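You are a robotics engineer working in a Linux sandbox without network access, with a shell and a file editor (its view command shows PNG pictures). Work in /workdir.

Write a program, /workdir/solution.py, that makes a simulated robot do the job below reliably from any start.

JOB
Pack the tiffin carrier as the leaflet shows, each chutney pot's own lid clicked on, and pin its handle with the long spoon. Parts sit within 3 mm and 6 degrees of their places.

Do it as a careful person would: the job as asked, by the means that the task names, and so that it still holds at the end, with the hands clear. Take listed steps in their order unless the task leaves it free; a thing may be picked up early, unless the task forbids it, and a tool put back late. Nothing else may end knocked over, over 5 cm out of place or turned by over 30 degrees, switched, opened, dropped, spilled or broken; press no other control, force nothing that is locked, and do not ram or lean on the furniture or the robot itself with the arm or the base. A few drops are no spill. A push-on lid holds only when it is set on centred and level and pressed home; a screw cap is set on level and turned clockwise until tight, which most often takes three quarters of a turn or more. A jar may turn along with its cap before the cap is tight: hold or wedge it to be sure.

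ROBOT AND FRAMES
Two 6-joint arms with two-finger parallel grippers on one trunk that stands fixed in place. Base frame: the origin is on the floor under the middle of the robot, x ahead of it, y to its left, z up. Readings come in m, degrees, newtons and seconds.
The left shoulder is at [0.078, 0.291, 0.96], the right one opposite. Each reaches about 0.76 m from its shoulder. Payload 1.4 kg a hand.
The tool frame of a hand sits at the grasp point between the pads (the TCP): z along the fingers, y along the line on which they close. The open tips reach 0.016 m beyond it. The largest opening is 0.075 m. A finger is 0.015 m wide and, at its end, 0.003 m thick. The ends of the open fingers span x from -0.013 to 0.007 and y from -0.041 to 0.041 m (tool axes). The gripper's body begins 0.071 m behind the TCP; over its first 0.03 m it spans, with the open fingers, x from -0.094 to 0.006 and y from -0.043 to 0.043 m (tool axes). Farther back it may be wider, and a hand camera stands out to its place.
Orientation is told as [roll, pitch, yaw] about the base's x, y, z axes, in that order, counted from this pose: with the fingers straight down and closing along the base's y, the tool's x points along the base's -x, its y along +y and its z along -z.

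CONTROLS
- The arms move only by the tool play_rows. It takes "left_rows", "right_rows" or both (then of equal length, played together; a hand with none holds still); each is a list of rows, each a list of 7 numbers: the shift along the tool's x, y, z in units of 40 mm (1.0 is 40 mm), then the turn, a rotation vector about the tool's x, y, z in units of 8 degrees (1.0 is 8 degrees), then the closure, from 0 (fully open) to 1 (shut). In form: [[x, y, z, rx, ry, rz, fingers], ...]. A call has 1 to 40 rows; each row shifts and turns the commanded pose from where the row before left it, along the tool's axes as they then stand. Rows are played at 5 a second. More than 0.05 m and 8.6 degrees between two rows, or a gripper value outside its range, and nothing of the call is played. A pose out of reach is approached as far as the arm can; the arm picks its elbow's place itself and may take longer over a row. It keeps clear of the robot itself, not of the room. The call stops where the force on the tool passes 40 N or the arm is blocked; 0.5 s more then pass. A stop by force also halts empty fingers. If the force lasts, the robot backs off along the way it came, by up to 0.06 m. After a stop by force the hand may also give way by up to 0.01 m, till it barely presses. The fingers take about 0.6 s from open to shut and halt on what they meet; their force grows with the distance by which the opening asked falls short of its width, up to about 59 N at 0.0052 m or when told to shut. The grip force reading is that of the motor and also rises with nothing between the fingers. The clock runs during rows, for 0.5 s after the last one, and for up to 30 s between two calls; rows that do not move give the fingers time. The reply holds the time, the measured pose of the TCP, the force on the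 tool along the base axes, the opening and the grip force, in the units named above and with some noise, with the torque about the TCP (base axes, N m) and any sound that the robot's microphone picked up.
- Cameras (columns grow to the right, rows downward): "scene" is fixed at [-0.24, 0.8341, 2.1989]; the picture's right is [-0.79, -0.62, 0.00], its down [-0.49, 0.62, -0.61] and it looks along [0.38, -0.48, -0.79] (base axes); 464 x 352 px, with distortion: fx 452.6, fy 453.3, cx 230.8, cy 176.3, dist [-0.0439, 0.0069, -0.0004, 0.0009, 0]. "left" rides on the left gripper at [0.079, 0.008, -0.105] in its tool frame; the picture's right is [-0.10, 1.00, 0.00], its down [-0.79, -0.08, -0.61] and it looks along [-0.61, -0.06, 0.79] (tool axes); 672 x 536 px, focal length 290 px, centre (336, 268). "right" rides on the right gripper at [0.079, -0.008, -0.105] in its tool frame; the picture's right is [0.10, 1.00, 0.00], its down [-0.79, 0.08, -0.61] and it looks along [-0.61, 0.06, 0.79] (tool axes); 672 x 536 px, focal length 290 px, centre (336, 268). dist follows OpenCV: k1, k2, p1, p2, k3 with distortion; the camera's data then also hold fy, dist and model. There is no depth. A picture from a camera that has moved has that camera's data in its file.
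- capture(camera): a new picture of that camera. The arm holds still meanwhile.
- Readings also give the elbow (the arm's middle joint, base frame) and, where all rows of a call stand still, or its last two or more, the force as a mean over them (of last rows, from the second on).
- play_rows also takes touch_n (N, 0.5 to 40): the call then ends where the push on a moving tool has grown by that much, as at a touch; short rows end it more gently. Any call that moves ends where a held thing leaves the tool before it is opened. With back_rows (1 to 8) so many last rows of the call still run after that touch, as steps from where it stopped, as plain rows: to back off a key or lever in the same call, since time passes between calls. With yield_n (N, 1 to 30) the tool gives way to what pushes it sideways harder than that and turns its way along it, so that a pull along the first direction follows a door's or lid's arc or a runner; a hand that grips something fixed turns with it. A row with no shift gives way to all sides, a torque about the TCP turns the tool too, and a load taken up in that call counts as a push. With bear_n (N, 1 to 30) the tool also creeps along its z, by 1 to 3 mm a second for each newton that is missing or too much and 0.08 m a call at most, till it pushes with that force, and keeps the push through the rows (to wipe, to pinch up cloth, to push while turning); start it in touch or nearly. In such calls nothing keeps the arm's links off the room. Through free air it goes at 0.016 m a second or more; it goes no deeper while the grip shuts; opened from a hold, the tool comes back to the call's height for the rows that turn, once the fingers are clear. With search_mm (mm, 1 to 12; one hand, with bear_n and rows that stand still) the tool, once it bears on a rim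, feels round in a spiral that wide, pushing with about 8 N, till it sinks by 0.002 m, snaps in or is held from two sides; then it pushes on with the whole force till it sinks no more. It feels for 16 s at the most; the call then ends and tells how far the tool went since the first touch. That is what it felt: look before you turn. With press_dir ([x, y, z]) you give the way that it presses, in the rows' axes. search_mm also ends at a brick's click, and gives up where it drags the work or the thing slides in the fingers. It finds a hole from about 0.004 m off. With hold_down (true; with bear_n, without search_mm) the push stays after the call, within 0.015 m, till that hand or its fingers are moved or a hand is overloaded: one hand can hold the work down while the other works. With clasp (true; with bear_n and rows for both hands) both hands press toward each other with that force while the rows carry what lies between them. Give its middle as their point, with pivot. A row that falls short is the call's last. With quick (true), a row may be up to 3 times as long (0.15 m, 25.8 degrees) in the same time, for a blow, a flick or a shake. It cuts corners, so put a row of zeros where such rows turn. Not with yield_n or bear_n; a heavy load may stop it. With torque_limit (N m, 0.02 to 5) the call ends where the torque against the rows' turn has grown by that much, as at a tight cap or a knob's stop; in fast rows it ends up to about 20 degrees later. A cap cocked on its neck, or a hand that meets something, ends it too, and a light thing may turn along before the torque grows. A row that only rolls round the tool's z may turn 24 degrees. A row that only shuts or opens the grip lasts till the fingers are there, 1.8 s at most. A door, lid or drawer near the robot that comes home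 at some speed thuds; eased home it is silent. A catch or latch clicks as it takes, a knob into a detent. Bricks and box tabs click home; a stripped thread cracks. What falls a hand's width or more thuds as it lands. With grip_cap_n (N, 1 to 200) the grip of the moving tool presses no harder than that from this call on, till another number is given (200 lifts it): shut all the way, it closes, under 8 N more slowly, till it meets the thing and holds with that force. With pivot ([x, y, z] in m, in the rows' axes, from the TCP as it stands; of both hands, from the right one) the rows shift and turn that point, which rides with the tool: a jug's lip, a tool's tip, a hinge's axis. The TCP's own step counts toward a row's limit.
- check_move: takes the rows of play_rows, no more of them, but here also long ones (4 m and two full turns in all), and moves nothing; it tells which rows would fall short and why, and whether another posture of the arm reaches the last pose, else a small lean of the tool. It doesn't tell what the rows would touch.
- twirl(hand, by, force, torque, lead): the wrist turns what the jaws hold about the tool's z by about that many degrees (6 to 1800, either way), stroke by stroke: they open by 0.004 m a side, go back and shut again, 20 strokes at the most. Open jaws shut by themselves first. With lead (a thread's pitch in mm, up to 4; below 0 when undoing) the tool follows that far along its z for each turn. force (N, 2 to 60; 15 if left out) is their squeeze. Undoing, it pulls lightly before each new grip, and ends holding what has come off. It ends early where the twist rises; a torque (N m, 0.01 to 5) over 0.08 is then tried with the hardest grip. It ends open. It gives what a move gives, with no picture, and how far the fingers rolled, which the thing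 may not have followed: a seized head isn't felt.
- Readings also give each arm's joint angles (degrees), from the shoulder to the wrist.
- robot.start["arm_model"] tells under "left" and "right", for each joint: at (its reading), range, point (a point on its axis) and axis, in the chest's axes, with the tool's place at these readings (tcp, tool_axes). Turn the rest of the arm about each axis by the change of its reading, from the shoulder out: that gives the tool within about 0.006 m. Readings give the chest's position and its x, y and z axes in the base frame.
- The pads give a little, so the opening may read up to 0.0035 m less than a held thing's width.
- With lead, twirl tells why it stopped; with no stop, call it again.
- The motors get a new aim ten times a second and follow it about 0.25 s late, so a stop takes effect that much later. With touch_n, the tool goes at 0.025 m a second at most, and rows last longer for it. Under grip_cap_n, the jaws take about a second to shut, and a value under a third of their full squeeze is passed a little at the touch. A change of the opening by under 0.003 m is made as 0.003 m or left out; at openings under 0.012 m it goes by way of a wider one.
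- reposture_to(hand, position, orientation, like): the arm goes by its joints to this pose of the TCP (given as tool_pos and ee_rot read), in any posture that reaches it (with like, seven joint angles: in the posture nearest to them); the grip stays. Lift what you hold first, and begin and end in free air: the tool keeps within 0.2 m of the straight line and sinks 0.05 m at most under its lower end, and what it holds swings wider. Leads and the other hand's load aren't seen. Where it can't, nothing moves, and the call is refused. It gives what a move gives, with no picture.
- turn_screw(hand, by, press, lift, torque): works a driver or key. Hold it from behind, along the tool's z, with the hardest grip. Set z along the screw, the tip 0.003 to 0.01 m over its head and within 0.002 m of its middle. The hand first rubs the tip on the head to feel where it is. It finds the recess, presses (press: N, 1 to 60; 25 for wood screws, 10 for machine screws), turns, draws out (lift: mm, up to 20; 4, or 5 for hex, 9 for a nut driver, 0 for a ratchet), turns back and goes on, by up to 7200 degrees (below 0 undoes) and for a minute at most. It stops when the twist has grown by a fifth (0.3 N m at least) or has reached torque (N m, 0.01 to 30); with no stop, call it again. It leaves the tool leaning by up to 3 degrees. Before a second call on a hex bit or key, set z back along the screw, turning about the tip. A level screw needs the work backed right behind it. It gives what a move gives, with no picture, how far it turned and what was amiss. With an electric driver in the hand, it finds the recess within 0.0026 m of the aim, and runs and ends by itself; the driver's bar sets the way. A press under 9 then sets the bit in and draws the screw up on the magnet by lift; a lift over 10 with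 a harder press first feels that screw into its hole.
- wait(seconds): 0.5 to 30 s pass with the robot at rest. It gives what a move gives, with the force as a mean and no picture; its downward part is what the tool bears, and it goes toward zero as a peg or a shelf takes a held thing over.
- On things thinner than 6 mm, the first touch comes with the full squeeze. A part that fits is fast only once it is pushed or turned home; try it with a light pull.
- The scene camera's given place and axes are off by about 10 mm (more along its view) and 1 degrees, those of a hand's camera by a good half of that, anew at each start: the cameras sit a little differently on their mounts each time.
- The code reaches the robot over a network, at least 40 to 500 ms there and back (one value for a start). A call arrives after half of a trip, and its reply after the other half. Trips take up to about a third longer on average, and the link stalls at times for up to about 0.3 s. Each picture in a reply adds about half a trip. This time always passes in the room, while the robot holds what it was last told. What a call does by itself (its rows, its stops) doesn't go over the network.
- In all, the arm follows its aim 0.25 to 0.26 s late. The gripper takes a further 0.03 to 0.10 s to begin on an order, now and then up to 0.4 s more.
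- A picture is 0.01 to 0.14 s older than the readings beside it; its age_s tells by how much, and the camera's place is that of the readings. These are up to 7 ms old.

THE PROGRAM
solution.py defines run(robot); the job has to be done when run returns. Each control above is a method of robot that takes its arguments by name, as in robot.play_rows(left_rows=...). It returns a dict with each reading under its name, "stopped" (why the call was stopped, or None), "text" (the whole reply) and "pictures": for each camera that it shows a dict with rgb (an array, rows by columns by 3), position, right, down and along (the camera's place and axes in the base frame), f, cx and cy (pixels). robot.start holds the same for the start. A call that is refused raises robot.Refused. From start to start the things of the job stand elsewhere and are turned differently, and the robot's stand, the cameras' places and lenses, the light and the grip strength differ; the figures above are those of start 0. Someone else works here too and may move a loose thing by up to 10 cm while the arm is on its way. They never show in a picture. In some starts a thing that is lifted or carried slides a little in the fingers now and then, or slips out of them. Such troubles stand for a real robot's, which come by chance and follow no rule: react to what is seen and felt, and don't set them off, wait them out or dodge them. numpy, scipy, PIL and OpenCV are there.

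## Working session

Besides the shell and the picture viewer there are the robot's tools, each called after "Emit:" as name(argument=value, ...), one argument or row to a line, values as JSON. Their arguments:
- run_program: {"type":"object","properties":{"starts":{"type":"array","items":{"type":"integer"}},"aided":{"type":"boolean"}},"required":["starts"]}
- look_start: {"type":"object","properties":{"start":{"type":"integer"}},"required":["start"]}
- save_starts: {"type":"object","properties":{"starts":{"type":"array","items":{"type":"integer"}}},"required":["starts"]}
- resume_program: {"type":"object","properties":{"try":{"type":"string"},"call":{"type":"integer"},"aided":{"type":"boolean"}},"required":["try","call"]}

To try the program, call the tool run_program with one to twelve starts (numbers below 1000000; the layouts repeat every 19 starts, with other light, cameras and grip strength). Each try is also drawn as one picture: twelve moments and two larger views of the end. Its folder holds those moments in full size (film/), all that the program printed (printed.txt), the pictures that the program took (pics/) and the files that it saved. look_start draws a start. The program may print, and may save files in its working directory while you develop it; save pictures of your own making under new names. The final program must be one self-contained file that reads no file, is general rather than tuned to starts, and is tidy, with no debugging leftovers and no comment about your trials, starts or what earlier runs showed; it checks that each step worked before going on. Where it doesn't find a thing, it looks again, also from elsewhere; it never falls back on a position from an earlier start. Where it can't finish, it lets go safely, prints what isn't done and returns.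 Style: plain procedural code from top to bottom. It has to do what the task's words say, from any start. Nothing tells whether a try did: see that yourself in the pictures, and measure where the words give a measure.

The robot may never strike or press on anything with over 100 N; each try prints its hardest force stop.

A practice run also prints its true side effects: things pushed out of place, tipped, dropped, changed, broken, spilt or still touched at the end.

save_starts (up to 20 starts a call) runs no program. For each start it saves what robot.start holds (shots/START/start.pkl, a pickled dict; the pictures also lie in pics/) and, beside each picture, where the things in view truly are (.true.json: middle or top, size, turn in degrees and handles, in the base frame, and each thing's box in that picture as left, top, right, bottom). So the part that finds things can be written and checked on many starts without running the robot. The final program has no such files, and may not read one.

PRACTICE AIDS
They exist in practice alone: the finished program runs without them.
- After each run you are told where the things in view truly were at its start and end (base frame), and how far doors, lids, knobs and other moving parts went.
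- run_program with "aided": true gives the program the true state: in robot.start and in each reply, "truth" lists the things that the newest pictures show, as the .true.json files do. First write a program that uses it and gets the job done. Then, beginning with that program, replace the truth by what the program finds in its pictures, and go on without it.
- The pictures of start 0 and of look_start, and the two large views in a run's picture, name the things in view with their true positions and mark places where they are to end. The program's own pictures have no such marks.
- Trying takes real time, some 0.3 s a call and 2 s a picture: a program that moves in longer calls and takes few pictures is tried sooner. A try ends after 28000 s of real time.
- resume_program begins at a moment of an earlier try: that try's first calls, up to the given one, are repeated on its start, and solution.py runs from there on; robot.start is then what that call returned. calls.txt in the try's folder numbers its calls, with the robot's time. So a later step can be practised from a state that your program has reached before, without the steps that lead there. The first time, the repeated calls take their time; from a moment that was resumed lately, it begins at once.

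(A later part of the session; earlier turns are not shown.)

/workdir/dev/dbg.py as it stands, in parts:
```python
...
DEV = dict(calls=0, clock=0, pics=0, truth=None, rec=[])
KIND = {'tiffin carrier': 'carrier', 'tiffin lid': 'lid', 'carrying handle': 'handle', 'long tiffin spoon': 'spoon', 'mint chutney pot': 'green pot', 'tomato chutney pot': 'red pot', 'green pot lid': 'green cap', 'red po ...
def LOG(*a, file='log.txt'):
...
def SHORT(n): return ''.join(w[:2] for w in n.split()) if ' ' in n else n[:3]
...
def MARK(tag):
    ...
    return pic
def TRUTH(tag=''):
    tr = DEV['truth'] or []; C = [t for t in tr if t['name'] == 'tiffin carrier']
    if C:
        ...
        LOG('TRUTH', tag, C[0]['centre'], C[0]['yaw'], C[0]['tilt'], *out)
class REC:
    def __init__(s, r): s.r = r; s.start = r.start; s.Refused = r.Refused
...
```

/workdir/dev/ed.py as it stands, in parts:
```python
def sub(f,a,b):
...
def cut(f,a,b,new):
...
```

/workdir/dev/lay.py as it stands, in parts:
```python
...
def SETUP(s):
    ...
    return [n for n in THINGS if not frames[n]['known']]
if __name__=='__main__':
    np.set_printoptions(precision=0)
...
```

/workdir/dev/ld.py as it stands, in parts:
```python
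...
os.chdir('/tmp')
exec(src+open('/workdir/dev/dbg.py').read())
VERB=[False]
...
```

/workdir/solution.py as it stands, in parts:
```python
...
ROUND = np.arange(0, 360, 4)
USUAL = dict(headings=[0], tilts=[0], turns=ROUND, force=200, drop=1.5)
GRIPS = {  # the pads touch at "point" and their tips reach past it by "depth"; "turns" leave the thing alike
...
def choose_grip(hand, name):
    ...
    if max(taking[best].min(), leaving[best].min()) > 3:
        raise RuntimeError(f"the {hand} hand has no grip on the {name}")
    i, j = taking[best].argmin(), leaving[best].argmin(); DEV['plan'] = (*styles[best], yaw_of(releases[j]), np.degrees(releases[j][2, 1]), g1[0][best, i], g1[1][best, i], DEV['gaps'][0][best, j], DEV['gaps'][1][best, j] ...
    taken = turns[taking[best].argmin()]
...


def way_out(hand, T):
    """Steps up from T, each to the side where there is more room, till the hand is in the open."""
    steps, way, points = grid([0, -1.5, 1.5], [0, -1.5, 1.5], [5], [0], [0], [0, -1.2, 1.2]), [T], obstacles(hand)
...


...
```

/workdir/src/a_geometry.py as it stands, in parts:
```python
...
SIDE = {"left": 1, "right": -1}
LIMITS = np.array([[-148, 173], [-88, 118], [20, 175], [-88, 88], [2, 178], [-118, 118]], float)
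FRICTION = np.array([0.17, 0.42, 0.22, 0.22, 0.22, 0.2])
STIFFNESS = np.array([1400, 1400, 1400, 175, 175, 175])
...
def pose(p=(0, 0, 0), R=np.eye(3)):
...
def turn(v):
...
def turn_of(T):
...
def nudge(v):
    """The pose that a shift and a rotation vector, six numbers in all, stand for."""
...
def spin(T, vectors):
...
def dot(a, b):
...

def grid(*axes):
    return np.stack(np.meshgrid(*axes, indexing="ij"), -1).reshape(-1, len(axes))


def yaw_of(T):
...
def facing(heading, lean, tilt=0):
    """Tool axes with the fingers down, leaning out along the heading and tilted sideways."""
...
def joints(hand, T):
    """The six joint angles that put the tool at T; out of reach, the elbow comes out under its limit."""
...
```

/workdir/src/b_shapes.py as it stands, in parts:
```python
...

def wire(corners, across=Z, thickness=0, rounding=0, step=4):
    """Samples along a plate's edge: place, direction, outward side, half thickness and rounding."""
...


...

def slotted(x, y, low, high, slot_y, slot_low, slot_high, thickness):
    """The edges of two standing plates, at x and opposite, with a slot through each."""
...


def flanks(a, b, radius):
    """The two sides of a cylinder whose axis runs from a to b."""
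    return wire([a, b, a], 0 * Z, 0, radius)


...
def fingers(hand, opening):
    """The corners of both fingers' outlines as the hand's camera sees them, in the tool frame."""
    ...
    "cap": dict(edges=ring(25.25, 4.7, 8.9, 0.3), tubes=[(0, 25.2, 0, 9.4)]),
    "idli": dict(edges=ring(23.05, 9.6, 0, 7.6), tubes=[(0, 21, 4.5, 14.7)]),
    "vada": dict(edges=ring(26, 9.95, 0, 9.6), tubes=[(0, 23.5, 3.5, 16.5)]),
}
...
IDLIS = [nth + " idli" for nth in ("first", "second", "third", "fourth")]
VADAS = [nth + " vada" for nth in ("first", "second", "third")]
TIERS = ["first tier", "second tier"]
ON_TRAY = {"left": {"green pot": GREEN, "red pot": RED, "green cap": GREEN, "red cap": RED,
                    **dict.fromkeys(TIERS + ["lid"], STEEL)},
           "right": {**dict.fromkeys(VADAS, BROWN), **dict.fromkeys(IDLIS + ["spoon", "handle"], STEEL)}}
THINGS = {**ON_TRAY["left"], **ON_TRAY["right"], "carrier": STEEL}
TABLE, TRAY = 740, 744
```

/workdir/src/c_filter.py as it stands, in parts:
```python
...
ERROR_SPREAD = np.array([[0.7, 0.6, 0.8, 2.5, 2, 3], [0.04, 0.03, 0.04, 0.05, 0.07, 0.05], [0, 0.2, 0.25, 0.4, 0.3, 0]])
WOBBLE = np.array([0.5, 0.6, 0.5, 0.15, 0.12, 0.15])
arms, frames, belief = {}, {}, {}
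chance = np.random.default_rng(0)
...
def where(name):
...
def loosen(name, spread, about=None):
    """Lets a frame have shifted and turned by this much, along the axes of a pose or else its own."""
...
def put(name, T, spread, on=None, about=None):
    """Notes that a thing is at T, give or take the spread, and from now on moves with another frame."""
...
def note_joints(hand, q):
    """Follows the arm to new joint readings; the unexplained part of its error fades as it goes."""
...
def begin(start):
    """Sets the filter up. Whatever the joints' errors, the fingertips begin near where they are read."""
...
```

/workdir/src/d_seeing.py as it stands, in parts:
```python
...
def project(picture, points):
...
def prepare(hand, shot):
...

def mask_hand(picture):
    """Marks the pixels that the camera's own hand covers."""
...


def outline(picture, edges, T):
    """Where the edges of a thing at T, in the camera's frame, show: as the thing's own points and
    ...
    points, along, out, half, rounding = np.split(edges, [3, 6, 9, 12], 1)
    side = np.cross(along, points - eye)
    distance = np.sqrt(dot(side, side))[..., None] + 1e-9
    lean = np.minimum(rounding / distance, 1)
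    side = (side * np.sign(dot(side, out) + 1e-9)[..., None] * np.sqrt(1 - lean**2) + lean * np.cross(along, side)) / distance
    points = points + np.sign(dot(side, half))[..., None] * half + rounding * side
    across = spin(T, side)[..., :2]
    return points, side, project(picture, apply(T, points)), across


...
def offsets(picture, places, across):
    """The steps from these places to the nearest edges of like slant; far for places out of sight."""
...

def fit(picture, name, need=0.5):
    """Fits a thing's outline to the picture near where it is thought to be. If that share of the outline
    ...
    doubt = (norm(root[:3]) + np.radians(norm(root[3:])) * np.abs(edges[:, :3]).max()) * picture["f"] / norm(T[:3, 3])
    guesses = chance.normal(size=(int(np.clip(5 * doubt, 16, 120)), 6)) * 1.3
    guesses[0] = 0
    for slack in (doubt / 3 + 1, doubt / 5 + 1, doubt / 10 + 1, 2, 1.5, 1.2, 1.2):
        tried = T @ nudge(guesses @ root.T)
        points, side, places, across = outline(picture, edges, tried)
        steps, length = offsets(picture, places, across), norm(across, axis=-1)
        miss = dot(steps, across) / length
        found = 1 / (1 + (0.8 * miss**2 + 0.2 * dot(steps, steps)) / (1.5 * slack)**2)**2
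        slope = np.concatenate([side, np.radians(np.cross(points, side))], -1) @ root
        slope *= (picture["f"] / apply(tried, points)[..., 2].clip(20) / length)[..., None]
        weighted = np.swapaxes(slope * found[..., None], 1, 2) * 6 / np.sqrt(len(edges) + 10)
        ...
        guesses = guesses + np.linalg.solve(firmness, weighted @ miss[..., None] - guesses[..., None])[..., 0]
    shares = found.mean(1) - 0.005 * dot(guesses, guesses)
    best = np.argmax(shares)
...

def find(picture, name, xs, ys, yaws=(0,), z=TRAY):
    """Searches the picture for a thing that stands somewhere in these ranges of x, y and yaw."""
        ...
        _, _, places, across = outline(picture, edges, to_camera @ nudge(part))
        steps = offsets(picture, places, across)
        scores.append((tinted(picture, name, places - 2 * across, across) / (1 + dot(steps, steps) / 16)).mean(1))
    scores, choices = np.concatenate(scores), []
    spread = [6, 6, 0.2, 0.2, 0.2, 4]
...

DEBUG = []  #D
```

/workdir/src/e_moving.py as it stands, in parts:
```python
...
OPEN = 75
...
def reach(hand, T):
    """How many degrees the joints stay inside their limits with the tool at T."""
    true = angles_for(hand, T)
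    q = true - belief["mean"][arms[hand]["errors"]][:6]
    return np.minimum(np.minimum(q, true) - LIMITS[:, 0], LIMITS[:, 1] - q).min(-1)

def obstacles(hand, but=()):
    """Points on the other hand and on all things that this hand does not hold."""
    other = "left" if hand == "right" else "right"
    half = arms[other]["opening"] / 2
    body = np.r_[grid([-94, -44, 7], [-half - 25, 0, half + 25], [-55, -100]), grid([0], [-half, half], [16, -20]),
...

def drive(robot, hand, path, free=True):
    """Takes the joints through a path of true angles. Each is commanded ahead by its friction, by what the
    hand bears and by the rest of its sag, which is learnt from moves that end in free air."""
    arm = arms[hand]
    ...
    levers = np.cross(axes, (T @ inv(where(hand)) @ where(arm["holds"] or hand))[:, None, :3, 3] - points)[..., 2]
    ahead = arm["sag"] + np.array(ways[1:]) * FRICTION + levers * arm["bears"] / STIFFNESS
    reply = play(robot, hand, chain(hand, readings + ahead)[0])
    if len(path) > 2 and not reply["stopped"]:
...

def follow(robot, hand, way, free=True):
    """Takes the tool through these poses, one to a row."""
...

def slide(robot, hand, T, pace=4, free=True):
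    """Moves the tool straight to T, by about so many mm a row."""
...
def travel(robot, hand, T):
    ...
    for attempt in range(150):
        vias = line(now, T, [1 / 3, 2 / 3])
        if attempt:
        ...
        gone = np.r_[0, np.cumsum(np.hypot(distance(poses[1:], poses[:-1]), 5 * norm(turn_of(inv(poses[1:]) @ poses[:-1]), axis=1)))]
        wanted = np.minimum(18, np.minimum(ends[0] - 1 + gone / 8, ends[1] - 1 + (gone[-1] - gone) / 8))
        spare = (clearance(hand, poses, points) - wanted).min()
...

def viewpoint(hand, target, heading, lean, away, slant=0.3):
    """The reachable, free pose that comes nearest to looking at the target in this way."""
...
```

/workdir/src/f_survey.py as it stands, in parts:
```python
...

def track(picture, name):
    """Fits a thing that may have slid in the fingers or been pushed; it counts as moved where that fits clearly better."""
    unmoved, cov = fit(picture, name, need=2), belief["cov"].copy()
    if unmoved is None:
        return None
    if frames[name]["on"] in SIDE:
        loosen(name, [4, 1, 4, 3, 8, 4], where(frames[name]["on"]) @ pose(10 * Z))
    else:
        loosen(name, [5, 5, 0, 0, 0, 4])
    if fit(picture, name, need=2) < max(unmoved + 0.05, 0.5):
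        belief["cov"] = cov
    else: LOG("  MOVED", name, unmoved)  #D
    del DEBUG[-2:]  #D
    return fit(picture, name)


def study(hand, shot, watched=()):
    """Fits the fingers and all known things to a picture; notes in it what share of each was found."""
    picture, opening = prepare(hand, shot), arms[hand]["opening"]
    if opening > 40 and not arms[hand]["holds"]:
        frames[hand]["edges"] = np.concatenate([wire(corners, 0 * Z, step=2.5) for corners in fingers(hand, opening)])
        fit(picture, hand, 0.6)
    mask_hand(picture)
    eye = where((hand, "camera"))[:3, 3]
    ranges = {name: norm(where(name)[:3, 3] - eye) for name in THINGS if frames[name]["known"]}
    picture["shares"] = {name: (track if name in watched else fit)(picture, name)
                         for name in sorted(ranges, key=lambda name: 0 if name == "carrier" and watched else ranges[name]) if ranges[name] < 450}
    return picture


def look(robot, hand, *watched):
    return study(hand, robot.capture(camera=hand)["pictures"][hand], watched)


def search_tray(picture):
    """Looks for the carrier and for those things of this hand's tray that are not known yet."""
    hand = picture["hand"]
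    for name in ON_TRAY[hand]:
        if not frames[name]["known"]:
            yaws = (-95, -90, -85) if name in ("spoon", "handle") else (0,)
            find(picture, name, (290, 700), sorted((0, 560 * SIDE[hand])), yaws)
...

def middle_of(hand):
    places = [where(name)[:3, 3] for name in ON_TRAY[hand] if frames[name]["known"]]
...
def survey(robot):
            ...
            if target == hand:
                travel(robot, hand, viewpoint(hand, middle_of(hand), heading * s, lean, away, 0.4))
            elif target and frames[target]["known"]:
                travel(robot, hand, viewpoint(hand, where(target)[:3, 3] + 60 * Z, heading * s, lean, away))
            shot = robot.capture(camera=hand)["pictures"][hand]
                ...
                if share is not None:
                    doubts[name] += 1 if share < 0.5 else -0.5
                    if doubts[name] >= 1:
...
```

View /workdir/v/a.png

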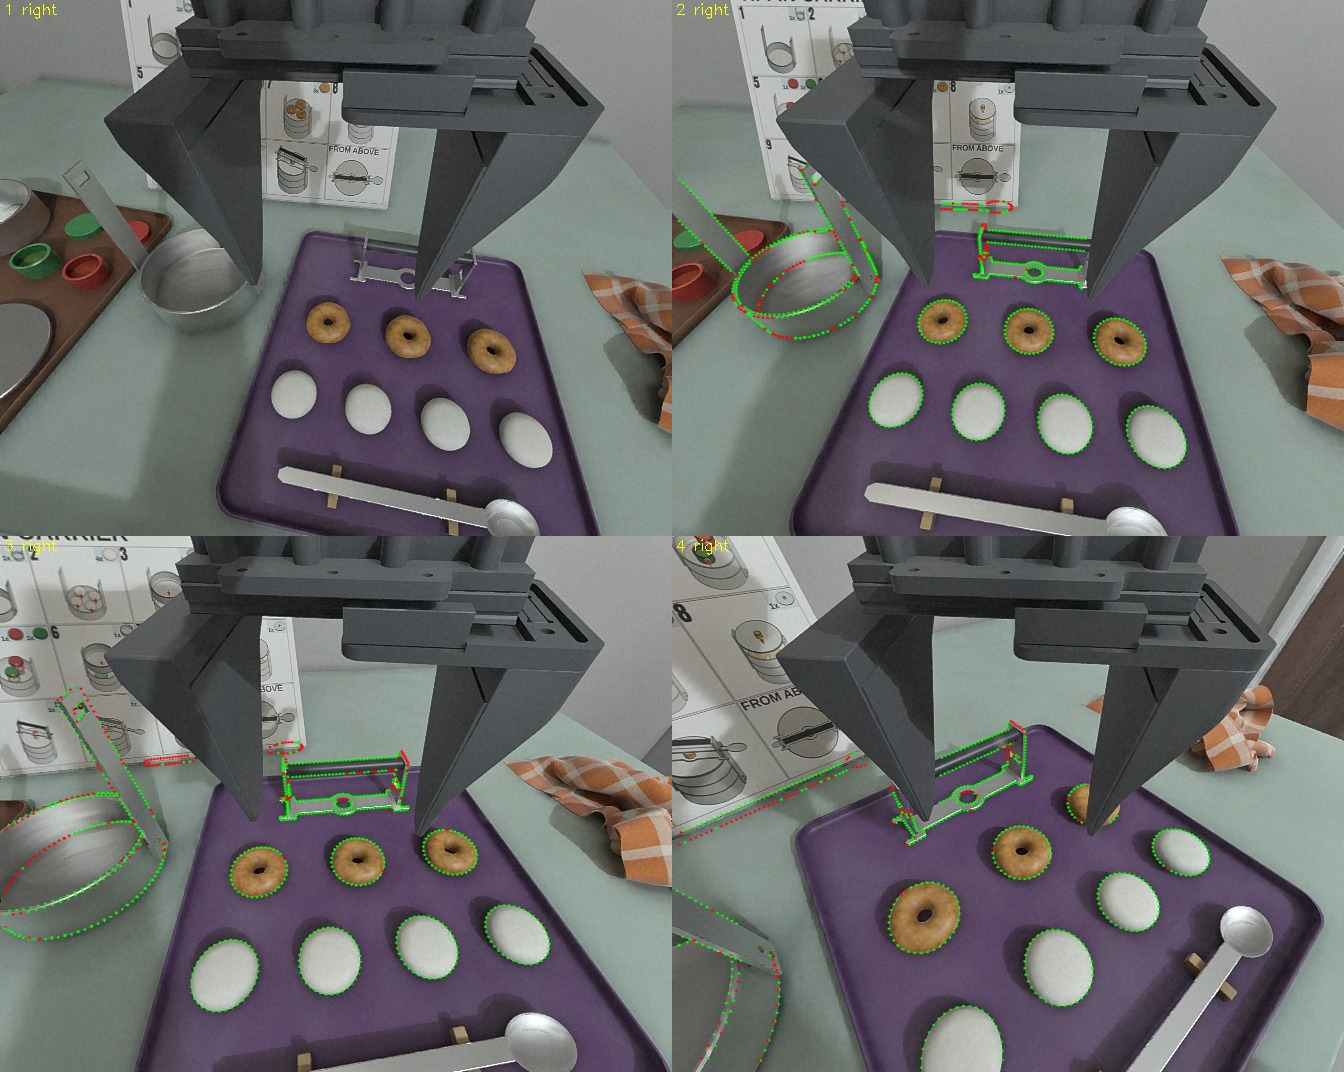

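```bash
cd /workdir/dev; cat > /tmp/p1.py <<'E'
import sys; sys.path.insert(0,'/workdir/dev')
from ed import *
f='b_shapes.py'
cut(f,'def wire(','def slotted','''def wire(corners, across=Z, thickness=0, rounding=(0, 0, 0), step=4):
    """Samples along a plate's edge: place, direction, outward side, half thickness and radii of rounding."""
    corners, rows = np.asarray(corners, float), []
    for a, b in zip(corners, corners[1:]):
        along, n = (b - a) / norm(b - a), max(1, round(norm(b - a) / step))
        rows += [np.r_[a + (b - a) * (k + 0.5) / n, along, np.cross(along, across), across * thickness / 2, rounding]
                 for k in range(n)]
    return np.array(rows)


def ring(radius, z, thickness=0, rounding=0, squash=1):
    """Samples round a level circle; a radius below zero makes it the edge of a hole."""
    n = 36 if abs(radius) < 40 else 90
    a = np.linspace(0, 2 * np.pi * np.sign(radius), n + 1)
    r = (radius - rounding) / np.cos(np.pi / n)
    return wire(np.c_[r * np.cos(a), r * np.sin(a), z + 0 * a], Z, thickness, rounding * np.array([1, 1, squash]), np.inf)


def both_ends(edges):
    return np.r_[edges, edges * ([-1, -1, 1] * 5)]


''')
sub(f,'0 * Z, 0, radius)','0 * Z, 0, [radius] * 3)')
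sub(f,'ring(23.05, 9.6, 0, 7.6)','ring(23.05, 9.6, 0, 13, 0.73)')
sub(f,'ring(26, 9.95, 0, 9.6)','ring(26.15, 9.95, 0, 9.8)')
sub('c_filter.py','[0.5, 0.6, 0.5, 0.15, 0.12, 0.15]','[0.7, 0.8, 0.7, 0.2, 0.18, 0.2]')
f='d_seeing.py'
cut(f,'def mask_hand','def outline','''def mask_hands(picture):
    """Marks the pixels that the hands cover."""
    for hand, arm in arms.items():
        opening, to_camera = arm["opening"], inv(where((picture["hand"], "camera"))) @ where(hand)
        parts = [grid([-94, -12], [-45, 45], [-64, -125]), grid([-76, -12], [-32, 32], [-125, -200]),
                 grid([-12, 100], [-14, 14], [-104, -130]),
                 grid([-20, 7], SIDE[hand] * (opening / 2 + np.array([25, -34])), [-61, -74])]
        for corners in fingers(hand, opening):
            parts += [corners[3:], np.r_[corners[:4], corners[-2:], corners[-1:] - [44, 0, 37]]]
        for corners in (apply(to_camera, part) for part in parts):
            if corners[:, 2].min() > 15:
                hull = cv2.convexHull(np.int32(project(picture, corners).round()))
                cv2.fillConvexPoly(picture["free"], hull, 0)
                cv2.polylines(picture["free"], [hull], True, 0, 7)


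''')
cut(f,'    side = np.cross(along, points - eye)','    across = spin(T, side)','''    side = np.cross(along, points - eye)
    distance = length(side)
    outward = side * np.sign(dot(side, out) + 1e-9)[..., None] / distance
    lean = np.minimum(length(rounding * outward) / distance, 1)
    side = outward * np.sqrt(1 - lean**2) + lean * np.cross(along, side) / distance
    points = points + np.sign(dot(side, half))[..., None] * half + rounding**2 * side / length(rounding * side)
''')
sub('a_geometry.py','def grid(','''def length(vectors):
    return np.sqrt(dot(vectors, vectors))[..., None] + 1e-9


def grid(''')
sub(f,'''    guesses = chance.normal(size=(int(np.clip(5 * doubt, 16, 120)), 6)) * 1.3
    guesses[0] = 0
''','''    count = int(np.clip(6 * doubt, 24, 120))
    guesses = chance.normal(size=(count, 6)) * np.sqrt(np.linspace(0, 5, count))[:, None]
''')
sub(f,'''        steps, length = offsets(picture, places, across), norm(across, axis=-1)
        miss = dot(steps, across) / length
''','''        steps = offsets(picture, places, across)
        miss = dot(steps, across / length(across))
''')
sub(f,'''slope *= (picture["f"] / apply(tried, points)[..., 2].clip(20) / length)[..., None]''','''slope *= picture["f"] / apply(tried, points)[..., 2:].clip(20) / length(across)''')
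sub(f,'found.mean(1) - 0.005','found.sum(1) / (len(edges) + 4) - 0.005')
sub(f,'def fit(picture, name, need=0.5)','def fit(picture, name, need=0.47)')
cut(f,'def find(','DEBUG = []','''def find(picture, name, spots, spread=(6, 6, 0.2, 0.2, 0.2, 4), on=None):
    """Searches the picture for a thing near any of the spots, each a shift and a rotation vector."""
    frame, (radius, half, height) = frames[name], frames[name]["size"]
    before = dict(frame), {key: value.copy() for key, value in belief.items()}
    for other in THINGS:
        if frames[other]["known"] and other != name and (on is None or frames[other]["size"][0] < 60):
            apart = spots[:, :3] - where(other)[:3, 3]
            spots = spots[(norm(apart[:, :2], axis=1) > radius + frames[other]["size"][0] - 8) | (np.abs(apart[:, 2]) > 8)]
    to_camera = inv(where((picture["hand"], "camera")))
    edges, scores = frame["edges"][::1 + len(frame["edges"]) // 50], np.zeros(len(spots))
    for first in range(0, len(spots), 2000):
        tried = to_camera @ nudge(spots[first:first + 2000])
        _, _, places, across = outline(picture, edges, tried)
        steps = offsets(picture, places, across) * tried[:, 2:3, 3:].clip(100) / picture["f"]
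        scores[first:first + 2000] = (tinted(picture, name, places - 2 * across, across) / (1 + dot(steps, steps) / 20)).mean(1)
    need, best = 0.55 if len(frame["edges"]) > 300 else 0.6 if on else 0.7, None
    for _ in range(min(8, len(spots))):
        spot = spots[np.argmax(scores)]
        scores[norm(spots - spot, axis=1) < 15 + half / 3] = 0
        put(name, nudge(spot), spread, on)
        share = fit(picture, name, need=2) or 0
        if share > need:
            need, best = share, spot
    if best is not None:
        put(name, nudge(best), spread, on)
        if fit(picture, name, need - 0.05) >= need - 0.05:
            return True
    frame.update(before[0])
    belief.update(before[1])
    return False


''')
f='e_moving.py'
sub(f,'''    """How many degrees the joints stay inside their limits with the tool at T."""''','''    """How many degrees the joints stay inside their limits with the tool at T. The last degrees of a
    stretching elbow add little reach and count for less."""''')
sub(f,'''    return np.minimum(np.minimum(q, true) - LIMITS[:, 0], LIMITS[:, 1] - q).min(-1)''','''    spare = np.minimum(q, true) - LIMITS[:, 0]
    spare[..., 2] *= np.abs(spare[..., 2]) / 100
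    return np.minimum(spare, LIMITS[:, 1] - q).min(-1)''')
sub(f,'''    other = "left" if hand == "right" else "right"
    half''','''    other = OTHER[hand]
    half''')
sub('a_geometry.py','LIMITS =','OTHER = {"left": "right", "right": "left"}\nLIMITS =')
sub(f,'def drive(robot, hand, path, free=True):','def drive(robot, hand, path, free=True, push=0):')
sub(f,'''by what the
    hand bears and by''','''by what the
    hand bears or pushes down with, and by''')
sub(f,'levers * arm["bears"] / STIFFNESS\n','levers * np.c_[arm["bears"] - push] / STIFFNESS\n')
cut(f,'def follow(','def slide','''def follow(robot, hand, way, free=True, push=0):
    """Takes the tool through these poses, one to a row."""
    if reach(hand, way).min() < -0.2:
        raise RuntimeError(f"the {hand} arm cannot reach")
    return drive(robot, hand, angles_for(hand, way), free, push)


''')
cut(f,'        vias = line(now, T, [1 / 3','        knots =','''        inset = chance.random(2) / 3 if attempt else np.full(2, 1 / 3)
        vias = line(now, T, [inset[0], 1 - inset[1]])
        vias[:, :3, 3] += Z * min(10 * attempt, 200) * chance.random((2, 1)) + chance.normal(size=(2, 3)) * attempt
''')
sub(f,'np.minimum(18, np.minimum(ends[0] - 1 + gone / 8, ends[1] - 1 + (gone[-1] - gone) / 8))','np.minimum(16, np.minimum(ends[0] - 3 + gone / 12, ends[1] - 3 + (gone[-1] - gone) / 12))')
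cut(f,'def viewpoint',None,'''def viewpoint(hand, target, heading, lean, away, slant=0.3, tilt=0):
    """The reachable, free pose that comes nearest to looking at the target in this way, mirrored for the right hand."""
    changes = grid(range(-60, 61, 15), range(-24, 41, 8), range(-30, 121, 30), [-0.15, 0, 0.15], [-15, 0, 15])
    options = changes[np.argsort(norm(changes / [15, 8, 30, 0.12, 10], axis=1))] + [heading, lean, away, slant, tilt]
    R = facing(SIDE[hand] * options[:, 0], options[:, 1], SIDE[hand] * options[:, 4])
    sight = np.c_[-options[:, 3], 0 * options[:, 3], np.sqrt(1 - options[:, 3]**2)] * options[:, 2:3] + [79, 0, -105]
    poses, points = pose(target - (R @ sight[..., None])[..., 0], R), obstacles(hand)
    poses = poses[reach(hand, poses) > 5]
    for first in range(0, len(poses), 50):
        free = clearance(hand, poses[first:first + 50], points) > 35
        if free.any():
            return poses[first + np.argmax(free)]
    raise RuntimeError(f"the {hand} camera has no place to look from")


''')
f='f_survey.py'
cut(f,'def track','def middle_of','''def track(picture, name):
    """Fits a thing that may have slid in the fingers or been pushed; it counts as moved where that fits clearly better."""
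    unmoved = fit(picture, name, need=2)
    if unmoved is None:
        return None
    spread, about = np.array([4, 4, 0.5, 0.5, 0.5, 3]), None
    if frames[name]["on"] in SIDE:
        spread, about = np.array([4, 0.5, 4, 3, 8, 4]), where(frames[name]["on"]) @ pose(10 * Z)
    loosen(name, 0.05 * spread, about)
    cov = belief["cov"].copy()
    loosen(name, spread, about)
    need = max(unmoved + 0.05 + 3.5 / len(frames[name]["edges"]), 0.52)
    del DEBUG[-1:]  #D
    if need < 0.88 and (share := fit(picture, name, need)) >= need:
        LOG("  MOVED", name, "%.2f" % unmoved)  #D
        return share
    if need < 0.88: del DEBUG[-1:]  #D
    belief["cov"] = cov
    return fit(picture, name)


def study(hand, shot, watched=()):
    """Fits the fingers and all known things to a picture, plain shapes first; notes in it what share of each was found."""
    picture, opening = prepare(hand, shot), arms[hand]["opening"]
    if opening > 40 and not arms[hand]["holds"]:
        frames[hand]["edges"] = np.concatenate([wire(corners, 0 * Z, step=2.5) for corners in fingers(hand, opening)])
        fit(picture, hand, 0.6)
    mask_hands(picture)
    eye = where((hand, "camera"))[:3, 3]
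    ranges = {name: norm(where(name)[:3, 3] - eye) for name in THINGS if frames[name]["known"]}
    order = sorted(ranges, key=lambda name: (frames[name]["on"] is not None, name in watched, len(frames[name]["edges"]) > 300, ranges[name]))
    picture["shares"] = {name: (track if name in watched else fit)(picture, name) for name in order if ranges[name] < 450}
    return picture


def look(robot, hand, *watched):
    """Takes a picture; these things, the carrier and whatever is packed or held may have moved a little."""
    watched = [name for name in THINGS if name in watched or name == "carrier" or frames[name]["on"]]
    return study(hand, robot.capture(camera=hand)["pictures"][hand], watched)


def search_tray(picture):
    """Looks for the carrier and for those things of this hand's tray that are not known yet."""
    hand = picture["hand"]
    for name in ON_TRAY[hand]:
        if not frames[name]["known"]:
            yaws = range(-100, -79, 5) if name in ("spoon", "handle") else [0]
            spots = grid(range(-180, 201, 5), range(-280, 281, 5), [TRAY], [0], [0], yaws)
            find(picture, name, spots + np.pad(middle_of(hand)[:2], (0, 4)))
    if not frames["carrier"]["known"]:
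        find(picture, "carrier", grid(range(430, 650, 5), range(-180, 180, 5), [TABLE], [0.0], [0], range(-132, -50, 6)))


''')
sub(f,'middle_of(hand), heading * s,','middle_of(hand), heading,')
sub(f,'+ 60 * Z, heading * s,','+ 60 * Z, heading,')
sub(f,'1 if share < 0.5 else','1 if share < 0.47 else')
E
python3 /tmp/p1.py
cat > ../src/g_planning.py <<'E'
# ---------------------------------------------------------------- choosing grips and ways

PITCH, FLOOR = 42, 3.6
PLACES = {  # the leaflet's steps in their order: what a thing goes on, and where
    IDLIS[0]: ("carrier", (26.2, -26.2, FLOOR)),
    IDLIS[1]: ("carrier", (-26.2, -26.2, FLOOR)),
    IDLIS[2]: ("carrier", (26.2, 26.2, FLOOR)),
    IDLIS[3]: ("carrier", (-26.2, 26.2, FLOOR)),
    TIERS[0]: ("carrier", (0, 0, PITCH)),
    "red pot": ("carrier", (0, 30, PITCH + FLOOR)),
    "green pot": ("carrier", (0, -30, PITCH + FLOOR)),
    "red cap": ("red pot", (0, 0, 20)),
    "green cap": ("green pot", (0, 0, 20)),
    TIERS[1]: ("carrier", (0, 0, 2 * PITCH)),
    VADAS[0]: ("carrier", (28.6, -16.5, 2 * PITCH + FLOOR)),
    VADAS[1]: ("carrier", (-28.6, -16.5, 2 * PITCH + FLOOR)),
    VADAS[2]: ("carrier", (0, 33, 2 * PITCH + FLOOR)),
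    "lid": ("carrier", (0, 0, 125)),
    "handle": ("carrier", (0, 0, 134)),
    "spoon": ("carrier", (18.3, 0, 148.8)),
}
# The pads touch at "point" and their tips reach past it by "depth". "turns" leave a thing alike. It goes to its
# place against "axis", and is lined up at each of the distances "stops" but the last, where it is let go.
USUAL = dict(headings=[0], leans=range(-10, 41, 5), tilts=[0], turns=range(0, 360, 4), force=200,
             axis=Z, stops=[6, 1.5], view=(0, 0, 260, 0.3, -50))
GRIPS = {
    "carrier": dict(USUAL, point=(-71.6, 0, 140), depth=16, width=3, weight=2.3, headings=[90], turns=[0]),
    "tier": dict(USUAL, point=(0, -66, 34), depth=12, width=3, weight=1.3, headings=[0, 180], stops=[7, 0.5]),
    "lid": dict(USUAL, point=(0, 0, 20), depth=7, width=19.4, weight=1, stops=[8, 0.5]),
    "handle": dict(USUAL, point=(0, 0, 57.4), depth=10, width=14, weight=1, tilts=range(-40, 41, 5), turns=[0, 180],
                   stops=[44, 34, 22, 12, 1]),
    "spoon": dict(USUAL, point=(87.3, 0, 12), depth=7, width=31, weight=0.4, headings=[180], leans=range(20, 41, 5), turns=[0],
                  axis=X, stops=[167.5, 159, 151, 30.5, 22.5, 15, 0], view=(-35, 45, 250, 0.3, 0)),
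    "pot": dict(USUAL, point=(0, 0, 21), depth=7, width=44, weight=0.4, force=12, stops=[2.5]),
    "cap": dict(USUAL, point=(0, 0, 6), depth=3, width=50.6, weight=0, force=8, stops=[9, 3]),
    "idli": dict(USUAL, point=(0, 0, 9.6), depth=5, width=46, weight=0.2, force=3.5, stops=[4]),
    "vada": dict(USUAL, point=(0, 0, 10), depth=5, width=52, weight=0.2, force=3.5, stops=[4]),
}


def style_of(name):
    return GRIPS[frames[name]["kind"]]


def trouble(hand, poses, name, rise):
    """How tight the hand is at each of the poses round a thing, and whether it can rise from there."""
    spare = np.minimum(reach(hand, poses), reach(hand, pose(rise * Z) @ poses))
    gaps = np.full(spare.shape, -50.0)
    if spare.max() > 1:
        gaps[spare > 1] = hand_gap(hand, poses[spare > 1], style_of(name)["width"] + 4, obstacles(hand, [name]))
    DEV['gaps'] = gaps, spare  #D
    return np.exp(-gaps / 3) + np.exp(-spare.clip(0) / 3) + (angles_for(hand, poses)[..., 5] / 1000)**2


def turns_of(name):
    return pose(R=turn(np.outer(style_of(name)["turns"], Z)))


def releases(hand, name, goal, holds):
    """The poses in its goal's frame at which a thing may be let go, and the trouble of each with each hold.
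    Food may be let go a little tilted, which makes room for the fingers."""
    style = style_of(name)
    tilts = pose(R=turn(np.outer([0, -7, 7] if name in IDLIS + VADAS else [0], Y)))
    options = (turns_of(name)[:, None] @ pose(style["point"]) @ tilts @ inv(pose(style["point"]))).reshape(-1, 4, 4)
    poses = goal @ pose(style["stops"][-1] * style["axis"]) @ options @ holds[:, None]
    return options, trouble(hand, poses, name, 80) + 8 * (1 - options[:, 2, 2])


def choose_grip(hand, name, goal):
    """The tool's pose in the thing's frame for taking it; the frame is first turned to suit the hand."""
    style, turns = style_of(name), turns_of(name)
    angles = grid(style["headings"], style["leans"], style["tilts"])
    holds = pose(style["point"], facing(*angles.T)) @ pose((style["depth"] - 16) * Z + np.outer(angles[:, 1] / 20, X))
    taking = trouble(hand, where(name) @ turns @ holds[:, None], name, 50)
    g1 = DEV['gaps']  #D
    leaving = releases(hand, name, goal, holds)[1]
    best = np.argmin(taking.min(1) + leaving.min(1) + norm((angles[:, 1:] - [10, 0]) / 100, axis=1)**2)
    if max(taking[best].min(), leaving[best].min()) > 3:
        raise RuntimeError(f"the {hand} hand has no grip on the {name}")
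    i, j = taking[best].argmin(), leaving[best].argmin(); DEV['plan'] = (*angles[best], g1[0][best, i], g1[1][best, i], DEV['gaps'][0][best, j], DEV['gaps'][1][best, j]); LOG('grip plan', name, hand, 'style/gap,spare x2', np.round(DEV['plan'], 1))  #D
    put(name, where(name) @ turns[taking[best].argmin()], [1, 1, 0.4, 0.3, 0.3, 0.5], frames[name]["on"])
    return holds[best]


def way_out(hand, T):
    """Steps up from T, each to the side where there is more room, till the hand is in the open."""
    steps, way, points = grid([0, -1.5, 1.5], [0, -1.5, 1.5], [5], [0], [0], [0, -1.2, 1.2]), [T], obstacles(hand)
    points = points[norm(points - T[:3, 3], axis=1) < 300]
    while len(way) < 40:
        options = pose(way[-1][:3, 3] + steps[:, :3], turn(steps[:, 3:]) @ way[-1][:3, :3])
        gaps = clearance(hand, options, points)
        best = np.argmax(np.minimum(gaps, len(way) - 1) + np.minimum(reach(hand, options), 3) - 0.5 * norm(steps, axis=1))
        way.append(options[best])
        if len(way) > 7 and gaps[best] > 14:
            break
    LOG("way", len(way), (way[-1] - T)[:3, 3], turn_of(way[-1] @ inv(T))[2].round(), clearance(hand, np.array(way), points).round().astype(int))  #D
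    return np.array(way)


E
cat > ../src/h_job.py <<'E'
# ---------------------------------------------------------------- taking and placing


def watch(robot, hand, name):
    """Takes a picture to learn where the thing is now."""
    share = look(robot, hand, name)["shares"].get(name)
    if share is not None and share < 0.3:
        raise RuntimeError(f"the {name} is not where it was")


def rest(robot, hand):
    T = pose([330, 350 * SIDE[hand], 950], facing(0, 5))
    if distance(where(hand), T) > 20:
        travel(robot, hand, T)


def take(robot, hand, name, hold, lift):
    """Grips a thing with the tool at this pose of its frame, and lifts it into the open if asked to."""
    arm, style = arms[hand], style_of(name)
    room = hand_gap(hand, (where(name) @ hold)[None], style["width"], obstacles(hand, [name]))[0]
    grip(robot, hand, style["width"] + np.clip(room, 4, 18))
    way = inv(where(name)) @ way_out(hand, where(name) @ hold)
    travel(robot, hand, where(name) @ way[-1])
    watch(robot, hand, name)
    follow(robot, hand, where(name) @ way[:3:-1])
    if room < 12:
        watch(robot, hand, name)
        settle(robot, hand, where(name) @ way[3], (1, 1, 3))
    slide(robot, hand, where(name) @ hold)
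    watch(robot, hand, name)
    settle(robot, hand, where(name) @ hold, (1.1, 1.1, 1.1))
    grip(robot, hand, 0, style["force"])
    if not -5 < arm["opening"] - style["width"] < 4:
        raise RuntimeError(f"the fingers missed the {name}")
    centring = pose(-(inv(where(hand)) @ where(name) @ hold)[1, 3] * where(hand)[:3, 1])
    put(name, centring @ where(name), [1, 0.3, 0.7, 1.5, 2, 2], hand, where(hand) @ pose(10 * Z))
    arm.update(holds=name, bears=style["weight"])
    if lift:
        follow(robot, hand, where(hand) @ inv(hold) @ way[1:])
        look(robot, hand)
    LOG("in hand", name, (inv(where(hand)) @ where(name) @ hold)[:3, 3], turn_of(inv(where(hand)) @ where(name) @ hold))  #D


def place(robot, hand, base, spot):
    """Brings what the hand holds to a spot of the base's frame. At the carrier, both cameras watch it."""
    name = arms[hand]["holds"]
    style = style_of(name) if base else USUAL
    options, troubles = releases(hand, name, where(base) @ spot, (inv(where(name)) @ where(hand))[None])
    stops, watchers = pose(np.outer(style["stops"], style["axis"])), [hand, OTHER[hand]] if base else [hand]
    LOG("release", yaw_of(options[troubles.argmin()]), troubles.min())  #D

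    def tool(T):
        return where(base) @ spot @ T @ options[troubles.argmin()] @ inv(where(name)) @ where(hand)

    def line_up(stop):
        for watcher in watchers:
            look(robot, watcher)
        ends = apply(inv(where(hand)) @ where(name), grid(np.array([-1, 1]) * frames[name]["size"][1], [0], [8]))
        settle(robot, hand, tool(stop), 0.75 + 0.7 * np.abs(spin(where(base), style["axis"])), ends)
        CHECK(robot, "lined up", name)  #D

    way = stops[:1]
    if distance(where(hand), tool(stops[0])) > 20:
        way = inv(where(base) @ spot) @ way_out(hand, tool(stops[0])) @ inv(tool(pose())) @ where(base) @ spot
        if base and name in TIERS + ["lid"]:
            way = line(stops[0], pose([0, -55, 18]), np.r_[0, 0, np.linspace(0, 1, 14)])
        travel(robot, hand, tool(way[-1]))
    if base:
        target = (where(name) + where(base) @ spot)[:3, 3] / 2
        travel(robot, OTHER[hand], viewpoint(OTHER[hand], target, *style["view"]))
    if len(way) > 1:
        for watcher in watchers:
            look(robot, watcher)
        CHECK(None, "top", name)  #D
        follow(robot, hand, tool(way[:1:-1]))
    else:
        slide(robot, hand, pose(Z * max(2, (tool(stops[0]) - where(hand))[2, 3])) @ where(hand))
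    line_up(stops[0])
    for before, after in zip(stops, stops[1:]):
        for attempt in range(4):
            if attempt or (before != stops[0]).any():
                line_up(before)
            slide(robot, hand, tool(after), 2.5, free=False)
            lag = (where(hand) - tool(after))[:3, 3] @ spin(where(base), style["axis"])
            LOG("lag %.1f" % lag, after[:3, 3], (where(hand) - tool(after))[:3, 3])  #D
            if lag < 2.5:
                break
            slide(robot, hand, tool(before), 2.5, free=False)
        else:
            raise RuntimeError(f"the {name} does not go in")


def let_go(robot, hand, base, spot):
    """Opens the fingers as far as there is room and draws the hand up into the open."""
    arm, name = arms[hand], arms[hand]["holds"]
    width = style_of(name)["width"]
    room = hand_gap(hand, where(hand)[None], width, obstacles(hand))[0]
    grip(robot, hand, width + np.clip(room, 3, 14))
    arm.update(holds=None, bears=0)
    off = inv(where(base) @ spot) @ where(name) @ pose(8 * Z)
    spread = [1.5, 1.5, 1.5, 1, 1, 1] if base and len(style_of(name)["stops"]) > 1 else [2, 2, 0.3, 0.3, 0.3, 2]
    put(name, where(base) @ spot @ nudge(np.r_[off[:2, 3], 0, 0, 0, yaw_of(off)]), spread, base)
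    CHECK(robot, "opened", name)  #D
    follow(robot, hand, way_out(hand, where(hand))[1:])


def press(robot, hand, name):
    """Presses a cap in its middle, harder and harder, till it clicks."""
    grip(robot, hand, 14)
    options = where(name) @ pose(9.4 * Z, facing(*grid(range(0, 360, 10), [0, 10, 20]).T)) @ pose(-16 * Z)
    T = inv(where(name)) @ options[np.argmin(trouble(hand, options, name, 80) + options[:, 2, 2])]
    way = inv(where(name)) @ way_out(hand, where(name) @ T)
    travel(robot, hand, where(name) @ way[-1])
    follow(robot, hand, where(name) @ way[:2:-1])
    watch(robot, hand, name)
    settle(robot, hand, where(name) @ pose(4 * Z) @ T, (1.2, 1.2, 2))
    slide(robot, hand, where(name) @ T, 2, free=False)
    for force in range(4, 33, 4):
        reply = follow(robot, hand, np.array([where(name) @ T] * 3), False, np.linspace(force - 3, force, 3))
        LOG("press", force, (where(hand) - where(name) @ T)[:3, 3], arms[hand]["force"])  #D
        if "click" in reply["text"]:
            frames[name]["clicked"] = True
            break
    follow(robot, hand, np.array([where(name) @ T] * 8), False, np.linspace(force, 0, 8))
    follow(robot, hand, where(name) @ way[1:])


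def inspect(robot, hand, name):
    """Looks at a thing that was just set down, from both sides and from above."""
    for watcher in hand, OTHER[hand]:
        look(robot, watcher, name)
    rest(robot, OTHER[hand])
    grip(robot, hand, OPEN)
    travel(robot, hand, viewpoint(hand, np.r_[where("carrier")[:2, 3], where(name)[2, 3]], -30, 0, 210, 0.15))
    look(robot, hand, name)
    CHECK(None, "inspected", name)  #D


def do_step(robot, name, base, spot):
    hand = "right" if name in ON_TRAY["right"] else "left"
    rest(robot, OTHER[hand])
    goal = where(base) @ spot
    take(robot, hand, name, choose_grip(hand, name, goal), norm((where(name) - goal)[:3, 3]) > 12)
    place(robot, hand, base, spot)
    let_go(robot, hand, base, spot)
    inspect(robot, hand, name)
    if frames[name]["kind"] == "cap":
        press(robot, hand, name)
        inspect(robot, hand, name)
    MARK(name)  #D


def run(robot):
    begin(robot.start)
    survey(robot)
    gap = (middle_of("right") + middle_of("left"))[1] / 2 + 15
    MARK("surveyed")  #D
    do_step(robot, "carrier", None, nudge(np.array([middle_of("right")[0] - 88, np.clip(0, gap - 25, gap + 25), TABLE, 0, 0, -80])))
    for name, (base, offset) in PLACES.items():
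        do_step(robot, name, base, pose(offset))
E
python3 - <<'E'
import sys; sys.path.insert(0,'/workdir/dev')
from ed import *
cut('/workdir/dev/dbg.py','def TRUTH','class REC','''CZ = dict(carrier=86.5, tier=23, lid=13.5, handle=33, spoon=10.2, pot=13, cap=4.7, idli=9.6, vada=10)
def CHECK(robot, tag, name):
    if DEV['truth'] is None: return
    if robot and DEV.get('extra', 1): robot.capture(camera='right' if name in ON_TRAY['right'] else 'left')
    tr = DEV['truth'] or []; C = [t for t in tr if t['name'] == 'tiffin carrier']
    if not C: return
    yaw = yaw_of(where('carrier')); yaw = np.clip(yaw, C[0]['yaw'] - .5, C[0]['yaw'] + .5)
    Ci = inv(nudge(np.r_[np.array(C[0]['centre'][:2]) * 1000, 740, 0, 0, yaw])); out = []
    for n in [n for n in PLACES if n == name or (tag == 'inspected' and frames[n]['on'])]:
        M = inv(where('carrier')) @ where(n); m = (M @ pose(CZ[frames[n]['kind']] * Z))[:3, 3]
        c = [(apply(Ci, [np.array(t['centre']) * 1000])[0], t) for t in tr if KIND.get(t['name'], '?').split()[-1] == frames[n]['kind']]
        p, t = min(c, key=lambda v: norm(v[0] - m), default=(m + 99, None))
        if norm(p - m) < 30: out.append('%s true(%.1f %.1f %.1f t%s) mine(%.1f %.1f %.1f t%.1f)' % (SHORT(n), p[0], p[1], p[2] - CZ[frames[n]['kind']], t['tilt'], m[0], m[1], m[2] - CZ[frames[n]['kind']], np.degrees(np.arccos(min(1, M[2, 2])))))
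        elif n == name: out.append('%s NOTRUTH mine(%.1f %.1f %.1f)' % (SHORT(n), *M[:3, 3]))
    LOG('CHECK', tag, *out, '| C', C[0]['centre'][:2], C[0]['yaw'], C[0]['tilt'])
''')
E
cat > t4.py <<'E'
from lay import *
import time
def seq(s,dx=0,dy=0,yaw=-80,ways=False):
    SETUP(s); gap=(middle_of('right')+middle_of('left'))[1]/2+15; C=nudge(np.r_[middle_of('right')[0]-88+dx,np.clip(dy,gap-25,gap+25),740,0,0,yaw]); out=[]
    for n in ['carrier',*PLACES]:
        h='right' if n in ON_TRAY['right'] else 'left'; G=C if n=='carrier' else where(PLACES[n][0])@pose(PLACES[n][1])
        try:
            hold=choose_grip(h,n,G); out.append(DEV['plan'])
            if ways:
                o,t=releases(h,n,G,hold[None]); st=style_of(n); T=G@pose(st['stops'][0]*st['axis'])@o[t.argmin()]@hold; q=arms[h]['q']
                arms[h].update(opening=st['width'],holds=n); put(n,where(h)@inv(hold),[0]*6,h); w=way_out(h,T); note_joints(h,joints(h,w[-1]))
                V=viewpoint(OTHER[h],(where(n)+G)[:3,3]/2,*st['view']); print('   reach',reach(h,w).min().round(1),'observer cam',(V@pose([79,0,-105])-G)[:3,3].round(),joints(OTHER[h],V).round())
                arms[h].update(opening=75,holds=None); note_joints(h,q)
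        except RuntimeError as e: out.append([-9]*7); print(e)
        put(n,G,[0]*6)
    return np.array(out)
if __name__=='__main__':
    VERB[0]=True; t=time.time(); seq(0,ways=True); print(time.time()-t); VERB[0]=False
    np.set_printoptions(precision=0)
    for s in (15,16,18,12):
        o=seq(s); print(s,'gap',o[:,5].clip(-9,9).round(1).tolist(),'spare',np.minimum(o[:,4],o[:,6]).astype(int))
E
python3 t4.py | cut -c1-170
```

```text
grip plan carrier left style/gap,spare x2 [90.  35.   0.  50.  15.4 50.  41.5]
way 8 [ 0.  0. 35.] 0.0 [-8 -3  2  7 12 17 22 27]
   reach 50.4 observer cam [-180. -156.  184.] [ 14.  13. 140.  -2.  48.  41.]
grip plan first idli right style/gap,spare x2 [ 0.   0.   0.  24.2 31.9  3.5  8.6]
way 21 [  0.  15. 100.] -12.0 [-9 -4  1  4  4  4  5  6  7  8  9  9 10 11 12 12 12 13 13 13 14]
   reach 0.5 observer cam [-179.  164.  216.] [ 19.   3. 141.   2.  51.  47.]
grip plan second idli right style/gap,spare x2 [ 0.   0.   0.  24.5 33.8  1.4 24.7]
way 19 [-10.5  -4.5  90. ] -14.0 [-9 -4  1  3  3  4  4  5  6  6  7  7  9 10 10 11 12 13 16]
   reach 12.2 observer cam [-93. 208. 223.] [  4.  23. 111.  42.  40.   6.]
grip plan third idli right style/gap,spare x2 [ 0.   0.   0.  24.5 33.2  2.1  5.8]
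way 22 [-16.5   9.  105. ] 5.0 [-9 -4  1  4  4  4  5  6  7  8  9 10 10 10 11 11 11 11 12 12 14 15]
   reach 2.5 observer cam [-12. 202. 219.] [10. 62. 47. 72. 40.  6.]
grip plan fourth idli right style/gap,spare x2 [ 0.  40.   0.  31.2 43.1 -1.  59.9]
way 23 [  4.5   3.  110. ] -2.0 [-9 -4  1  2  3  2  2  3  3  2  4  3  4  6  6  7  8  8  9 11 13 14 15]
   reach 59.6 observer cam [-86. 212. 231.] [ 2. 34. 91. 53. 40.  2.]
grip plan first tier left style/gap,spare x2 [ 0.  10.   0.  25.6 51.2 15.7 27.9]
way 29 [  0.   0. 140.] 0.0 [ 2  2  2  2  2  2  2  2  2  2  2  2  2  2  2  2  2  2  2  2  2  2  2  4  4  4  6 11 16]
   reach 12.9 observer cam [ -44. -218.  255.] [ 5. 34. 76. 64. 40.  7.]
grip plan red pot left style/gap,spare x2 [ 0.  25.   0.  24.5 34.3  9.2 28.1]
way 12 [ 0.  0. 55.] -0.0 [ 4  9 12 13 13 13 13 13 13 13 13 16]
   reach 32.6 observer cam [ -45. -218.  210.] [ 5. 43. 71. 60. 40.  8.]
grip plan green pot left style/gap,spare x2 [ 0.   5.   0.  21.4 13.  10.1 17.3]
way 12 [ 0.  0. 55.] -0.0 [ 4  9 13 13 13 13 13 13 13 13 13 16]
   reach 22.3 observer cam [ -88. -210.  204.] [  6.  21. 107.  45.  40.   9.]
grip plan red cap left style/gap,spare x2 [ 0.  30.   0.  15.7 11.7  5.4 38.3]
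way 12 [ 0.  0. 55.] -0.0 [ 3  7  9  9  9 12 12 12 13 13 13 15]
   reach 42.1 observer cam [ -88. -210.  207.] [ 7. 32. 86. 55. 40. 10.]
grip plan green cap left style/gap,spare x2 [ 0.  30.   0.  14.4 13.5  4.5 41. ]
way 8 [ 0.  0. 35.] -0.0 [ 3  6  9  9  9 12 17 20]
   reach 48.9 observer cam [ -88. -210.  197.] [  6.  20. 105.  47.  40.   9.]
grip plan second tier left style/gap,spare x2 [ 0.  15.   0.  50.  19.7 14.6 24.8]
way 21 [  0.   0. 100.] -0.0 [ 2  2  2  2  2  2  2  2  2  2  2  2  2  2  4  4  4  4  8 13 18]
   reach 18.5 observer cam [ -88. -249.  168.] [-1. 30. 97. 55. 25. -2.]
grip plan first vada right style/gap,spare x2 [ 0.   5.   0.  35.5 16.9  4.4 11.6]
way 12 [ 0.  3. 55.] -0.0 [ 4  6  6  6  6  6  6  7  7  8 12 17]
   reach 17.0 observer cam [-44. 260. 148.] [ 2. 36. 90. 49. 25.  5.]
grip plan second vada right style/gap,spare x2 [ 0.  35.   0.  23.1 66.8  5.7 11.4]
way 12 [ 0.  -4.5 55. ] -0.0 [ 4  6  6  6  6  6  6  7  8  9 12 17]
   reach 17.2 observer cam [-88. 209. 205.] [ 3. 20. 98. 58. 40.  5.]
grip plan third vada right style/gap,spare x2 [ 0.  30.   0.  32.3 56.2  5.4 33.4]
way 12 [-3.  0. 55.] 0.0 [ 4  6  6  6  6  6  6  7  7  9 12 17]
   reach 39.7 observer cam [-90. 210. 204.] [ 5. 31. 82. 61. 40.  8.]
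grip plan lid left style/gap,spare x2 [ 0.  20.   0.  50.  57.8 25.6 18.9]
way 12 [ 0.  0. 55.] 0.0 [ 2  2  2  2  2  2  4  4  4  5 10 15]
   reach 23.2 observer cam [-140. -181.  206.] [  8.   4. 110.  41.  45.  33.]
grip plan handle right style/gap,spare x2 [  0.   10.  -20.   50.   12.7  24.3  19.8]
way 8 [ 0.  0. 35.] 0.0 [ 5 10 15 20 25 30 35 40]
   reach 20.4 observer cam [-88. 210. 214.] [ 6. 23. 82. 68. 40. 10.]
grip plan spoon right style/gap,spare x2 [180.   20.    0.   50.    6.3  13.3   6.9]
way 15 [-1.5 -3.  70. ] -4.0 [ 3  3  3  4  4  4  6  9  9  9  9 11 12 14 19]
   reach 2.4 observer cam [-166.   43.  149.] [ 54.  11.  93.  33. 103.  14.]
4.709862947463989
the right hand has no grip on the spoon
15 gap [9.0, 4.1, 1.2, 3.5, -1.2, 9.0, 9.0, 9.0, 5.4, 5.3, 9.0, 4.4, 5.7, 5.4, 9.0, 9.0, -9.0] spare [11 22 33  3 45 24 18 15 15 13 23 23 19 51 22 21 -9]
16 gap [9.0, 4.1, 1.2, 1.1, -1.2, 9.0, 9.0, 7.8, 5.4, 4.5, 9.0, 4.4, 5.7, 5.4, 9.0, 9.0, 9.0] spare [17  8 23 17 42 24 19 19 17 11 20 15 12 42 21 12  5]
18 gap [9.0, 1.4, 0.9, 1.2, -0.4, 9.0, 9.0, 9.0, 5.4, 4.5, 9.0, 0.6, 4.6, 5.7, 9.0, 9.0, 9.0] spare [14 11  8  8 37 23 37 13 13 11 18  8  3 19 22 17 11]
12 gap [9.0, 1.4, 1.4, 1.6, -0.4, 9.0, 9.0, 9.0, 5.4, 4.5, 9.0, 4.5, 5.7, 5.4, 9.0, 9.0, 9.0] spare [16 21 15  8 38 30 34 12 20  9 12  6  7 21 19 13 11]
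```

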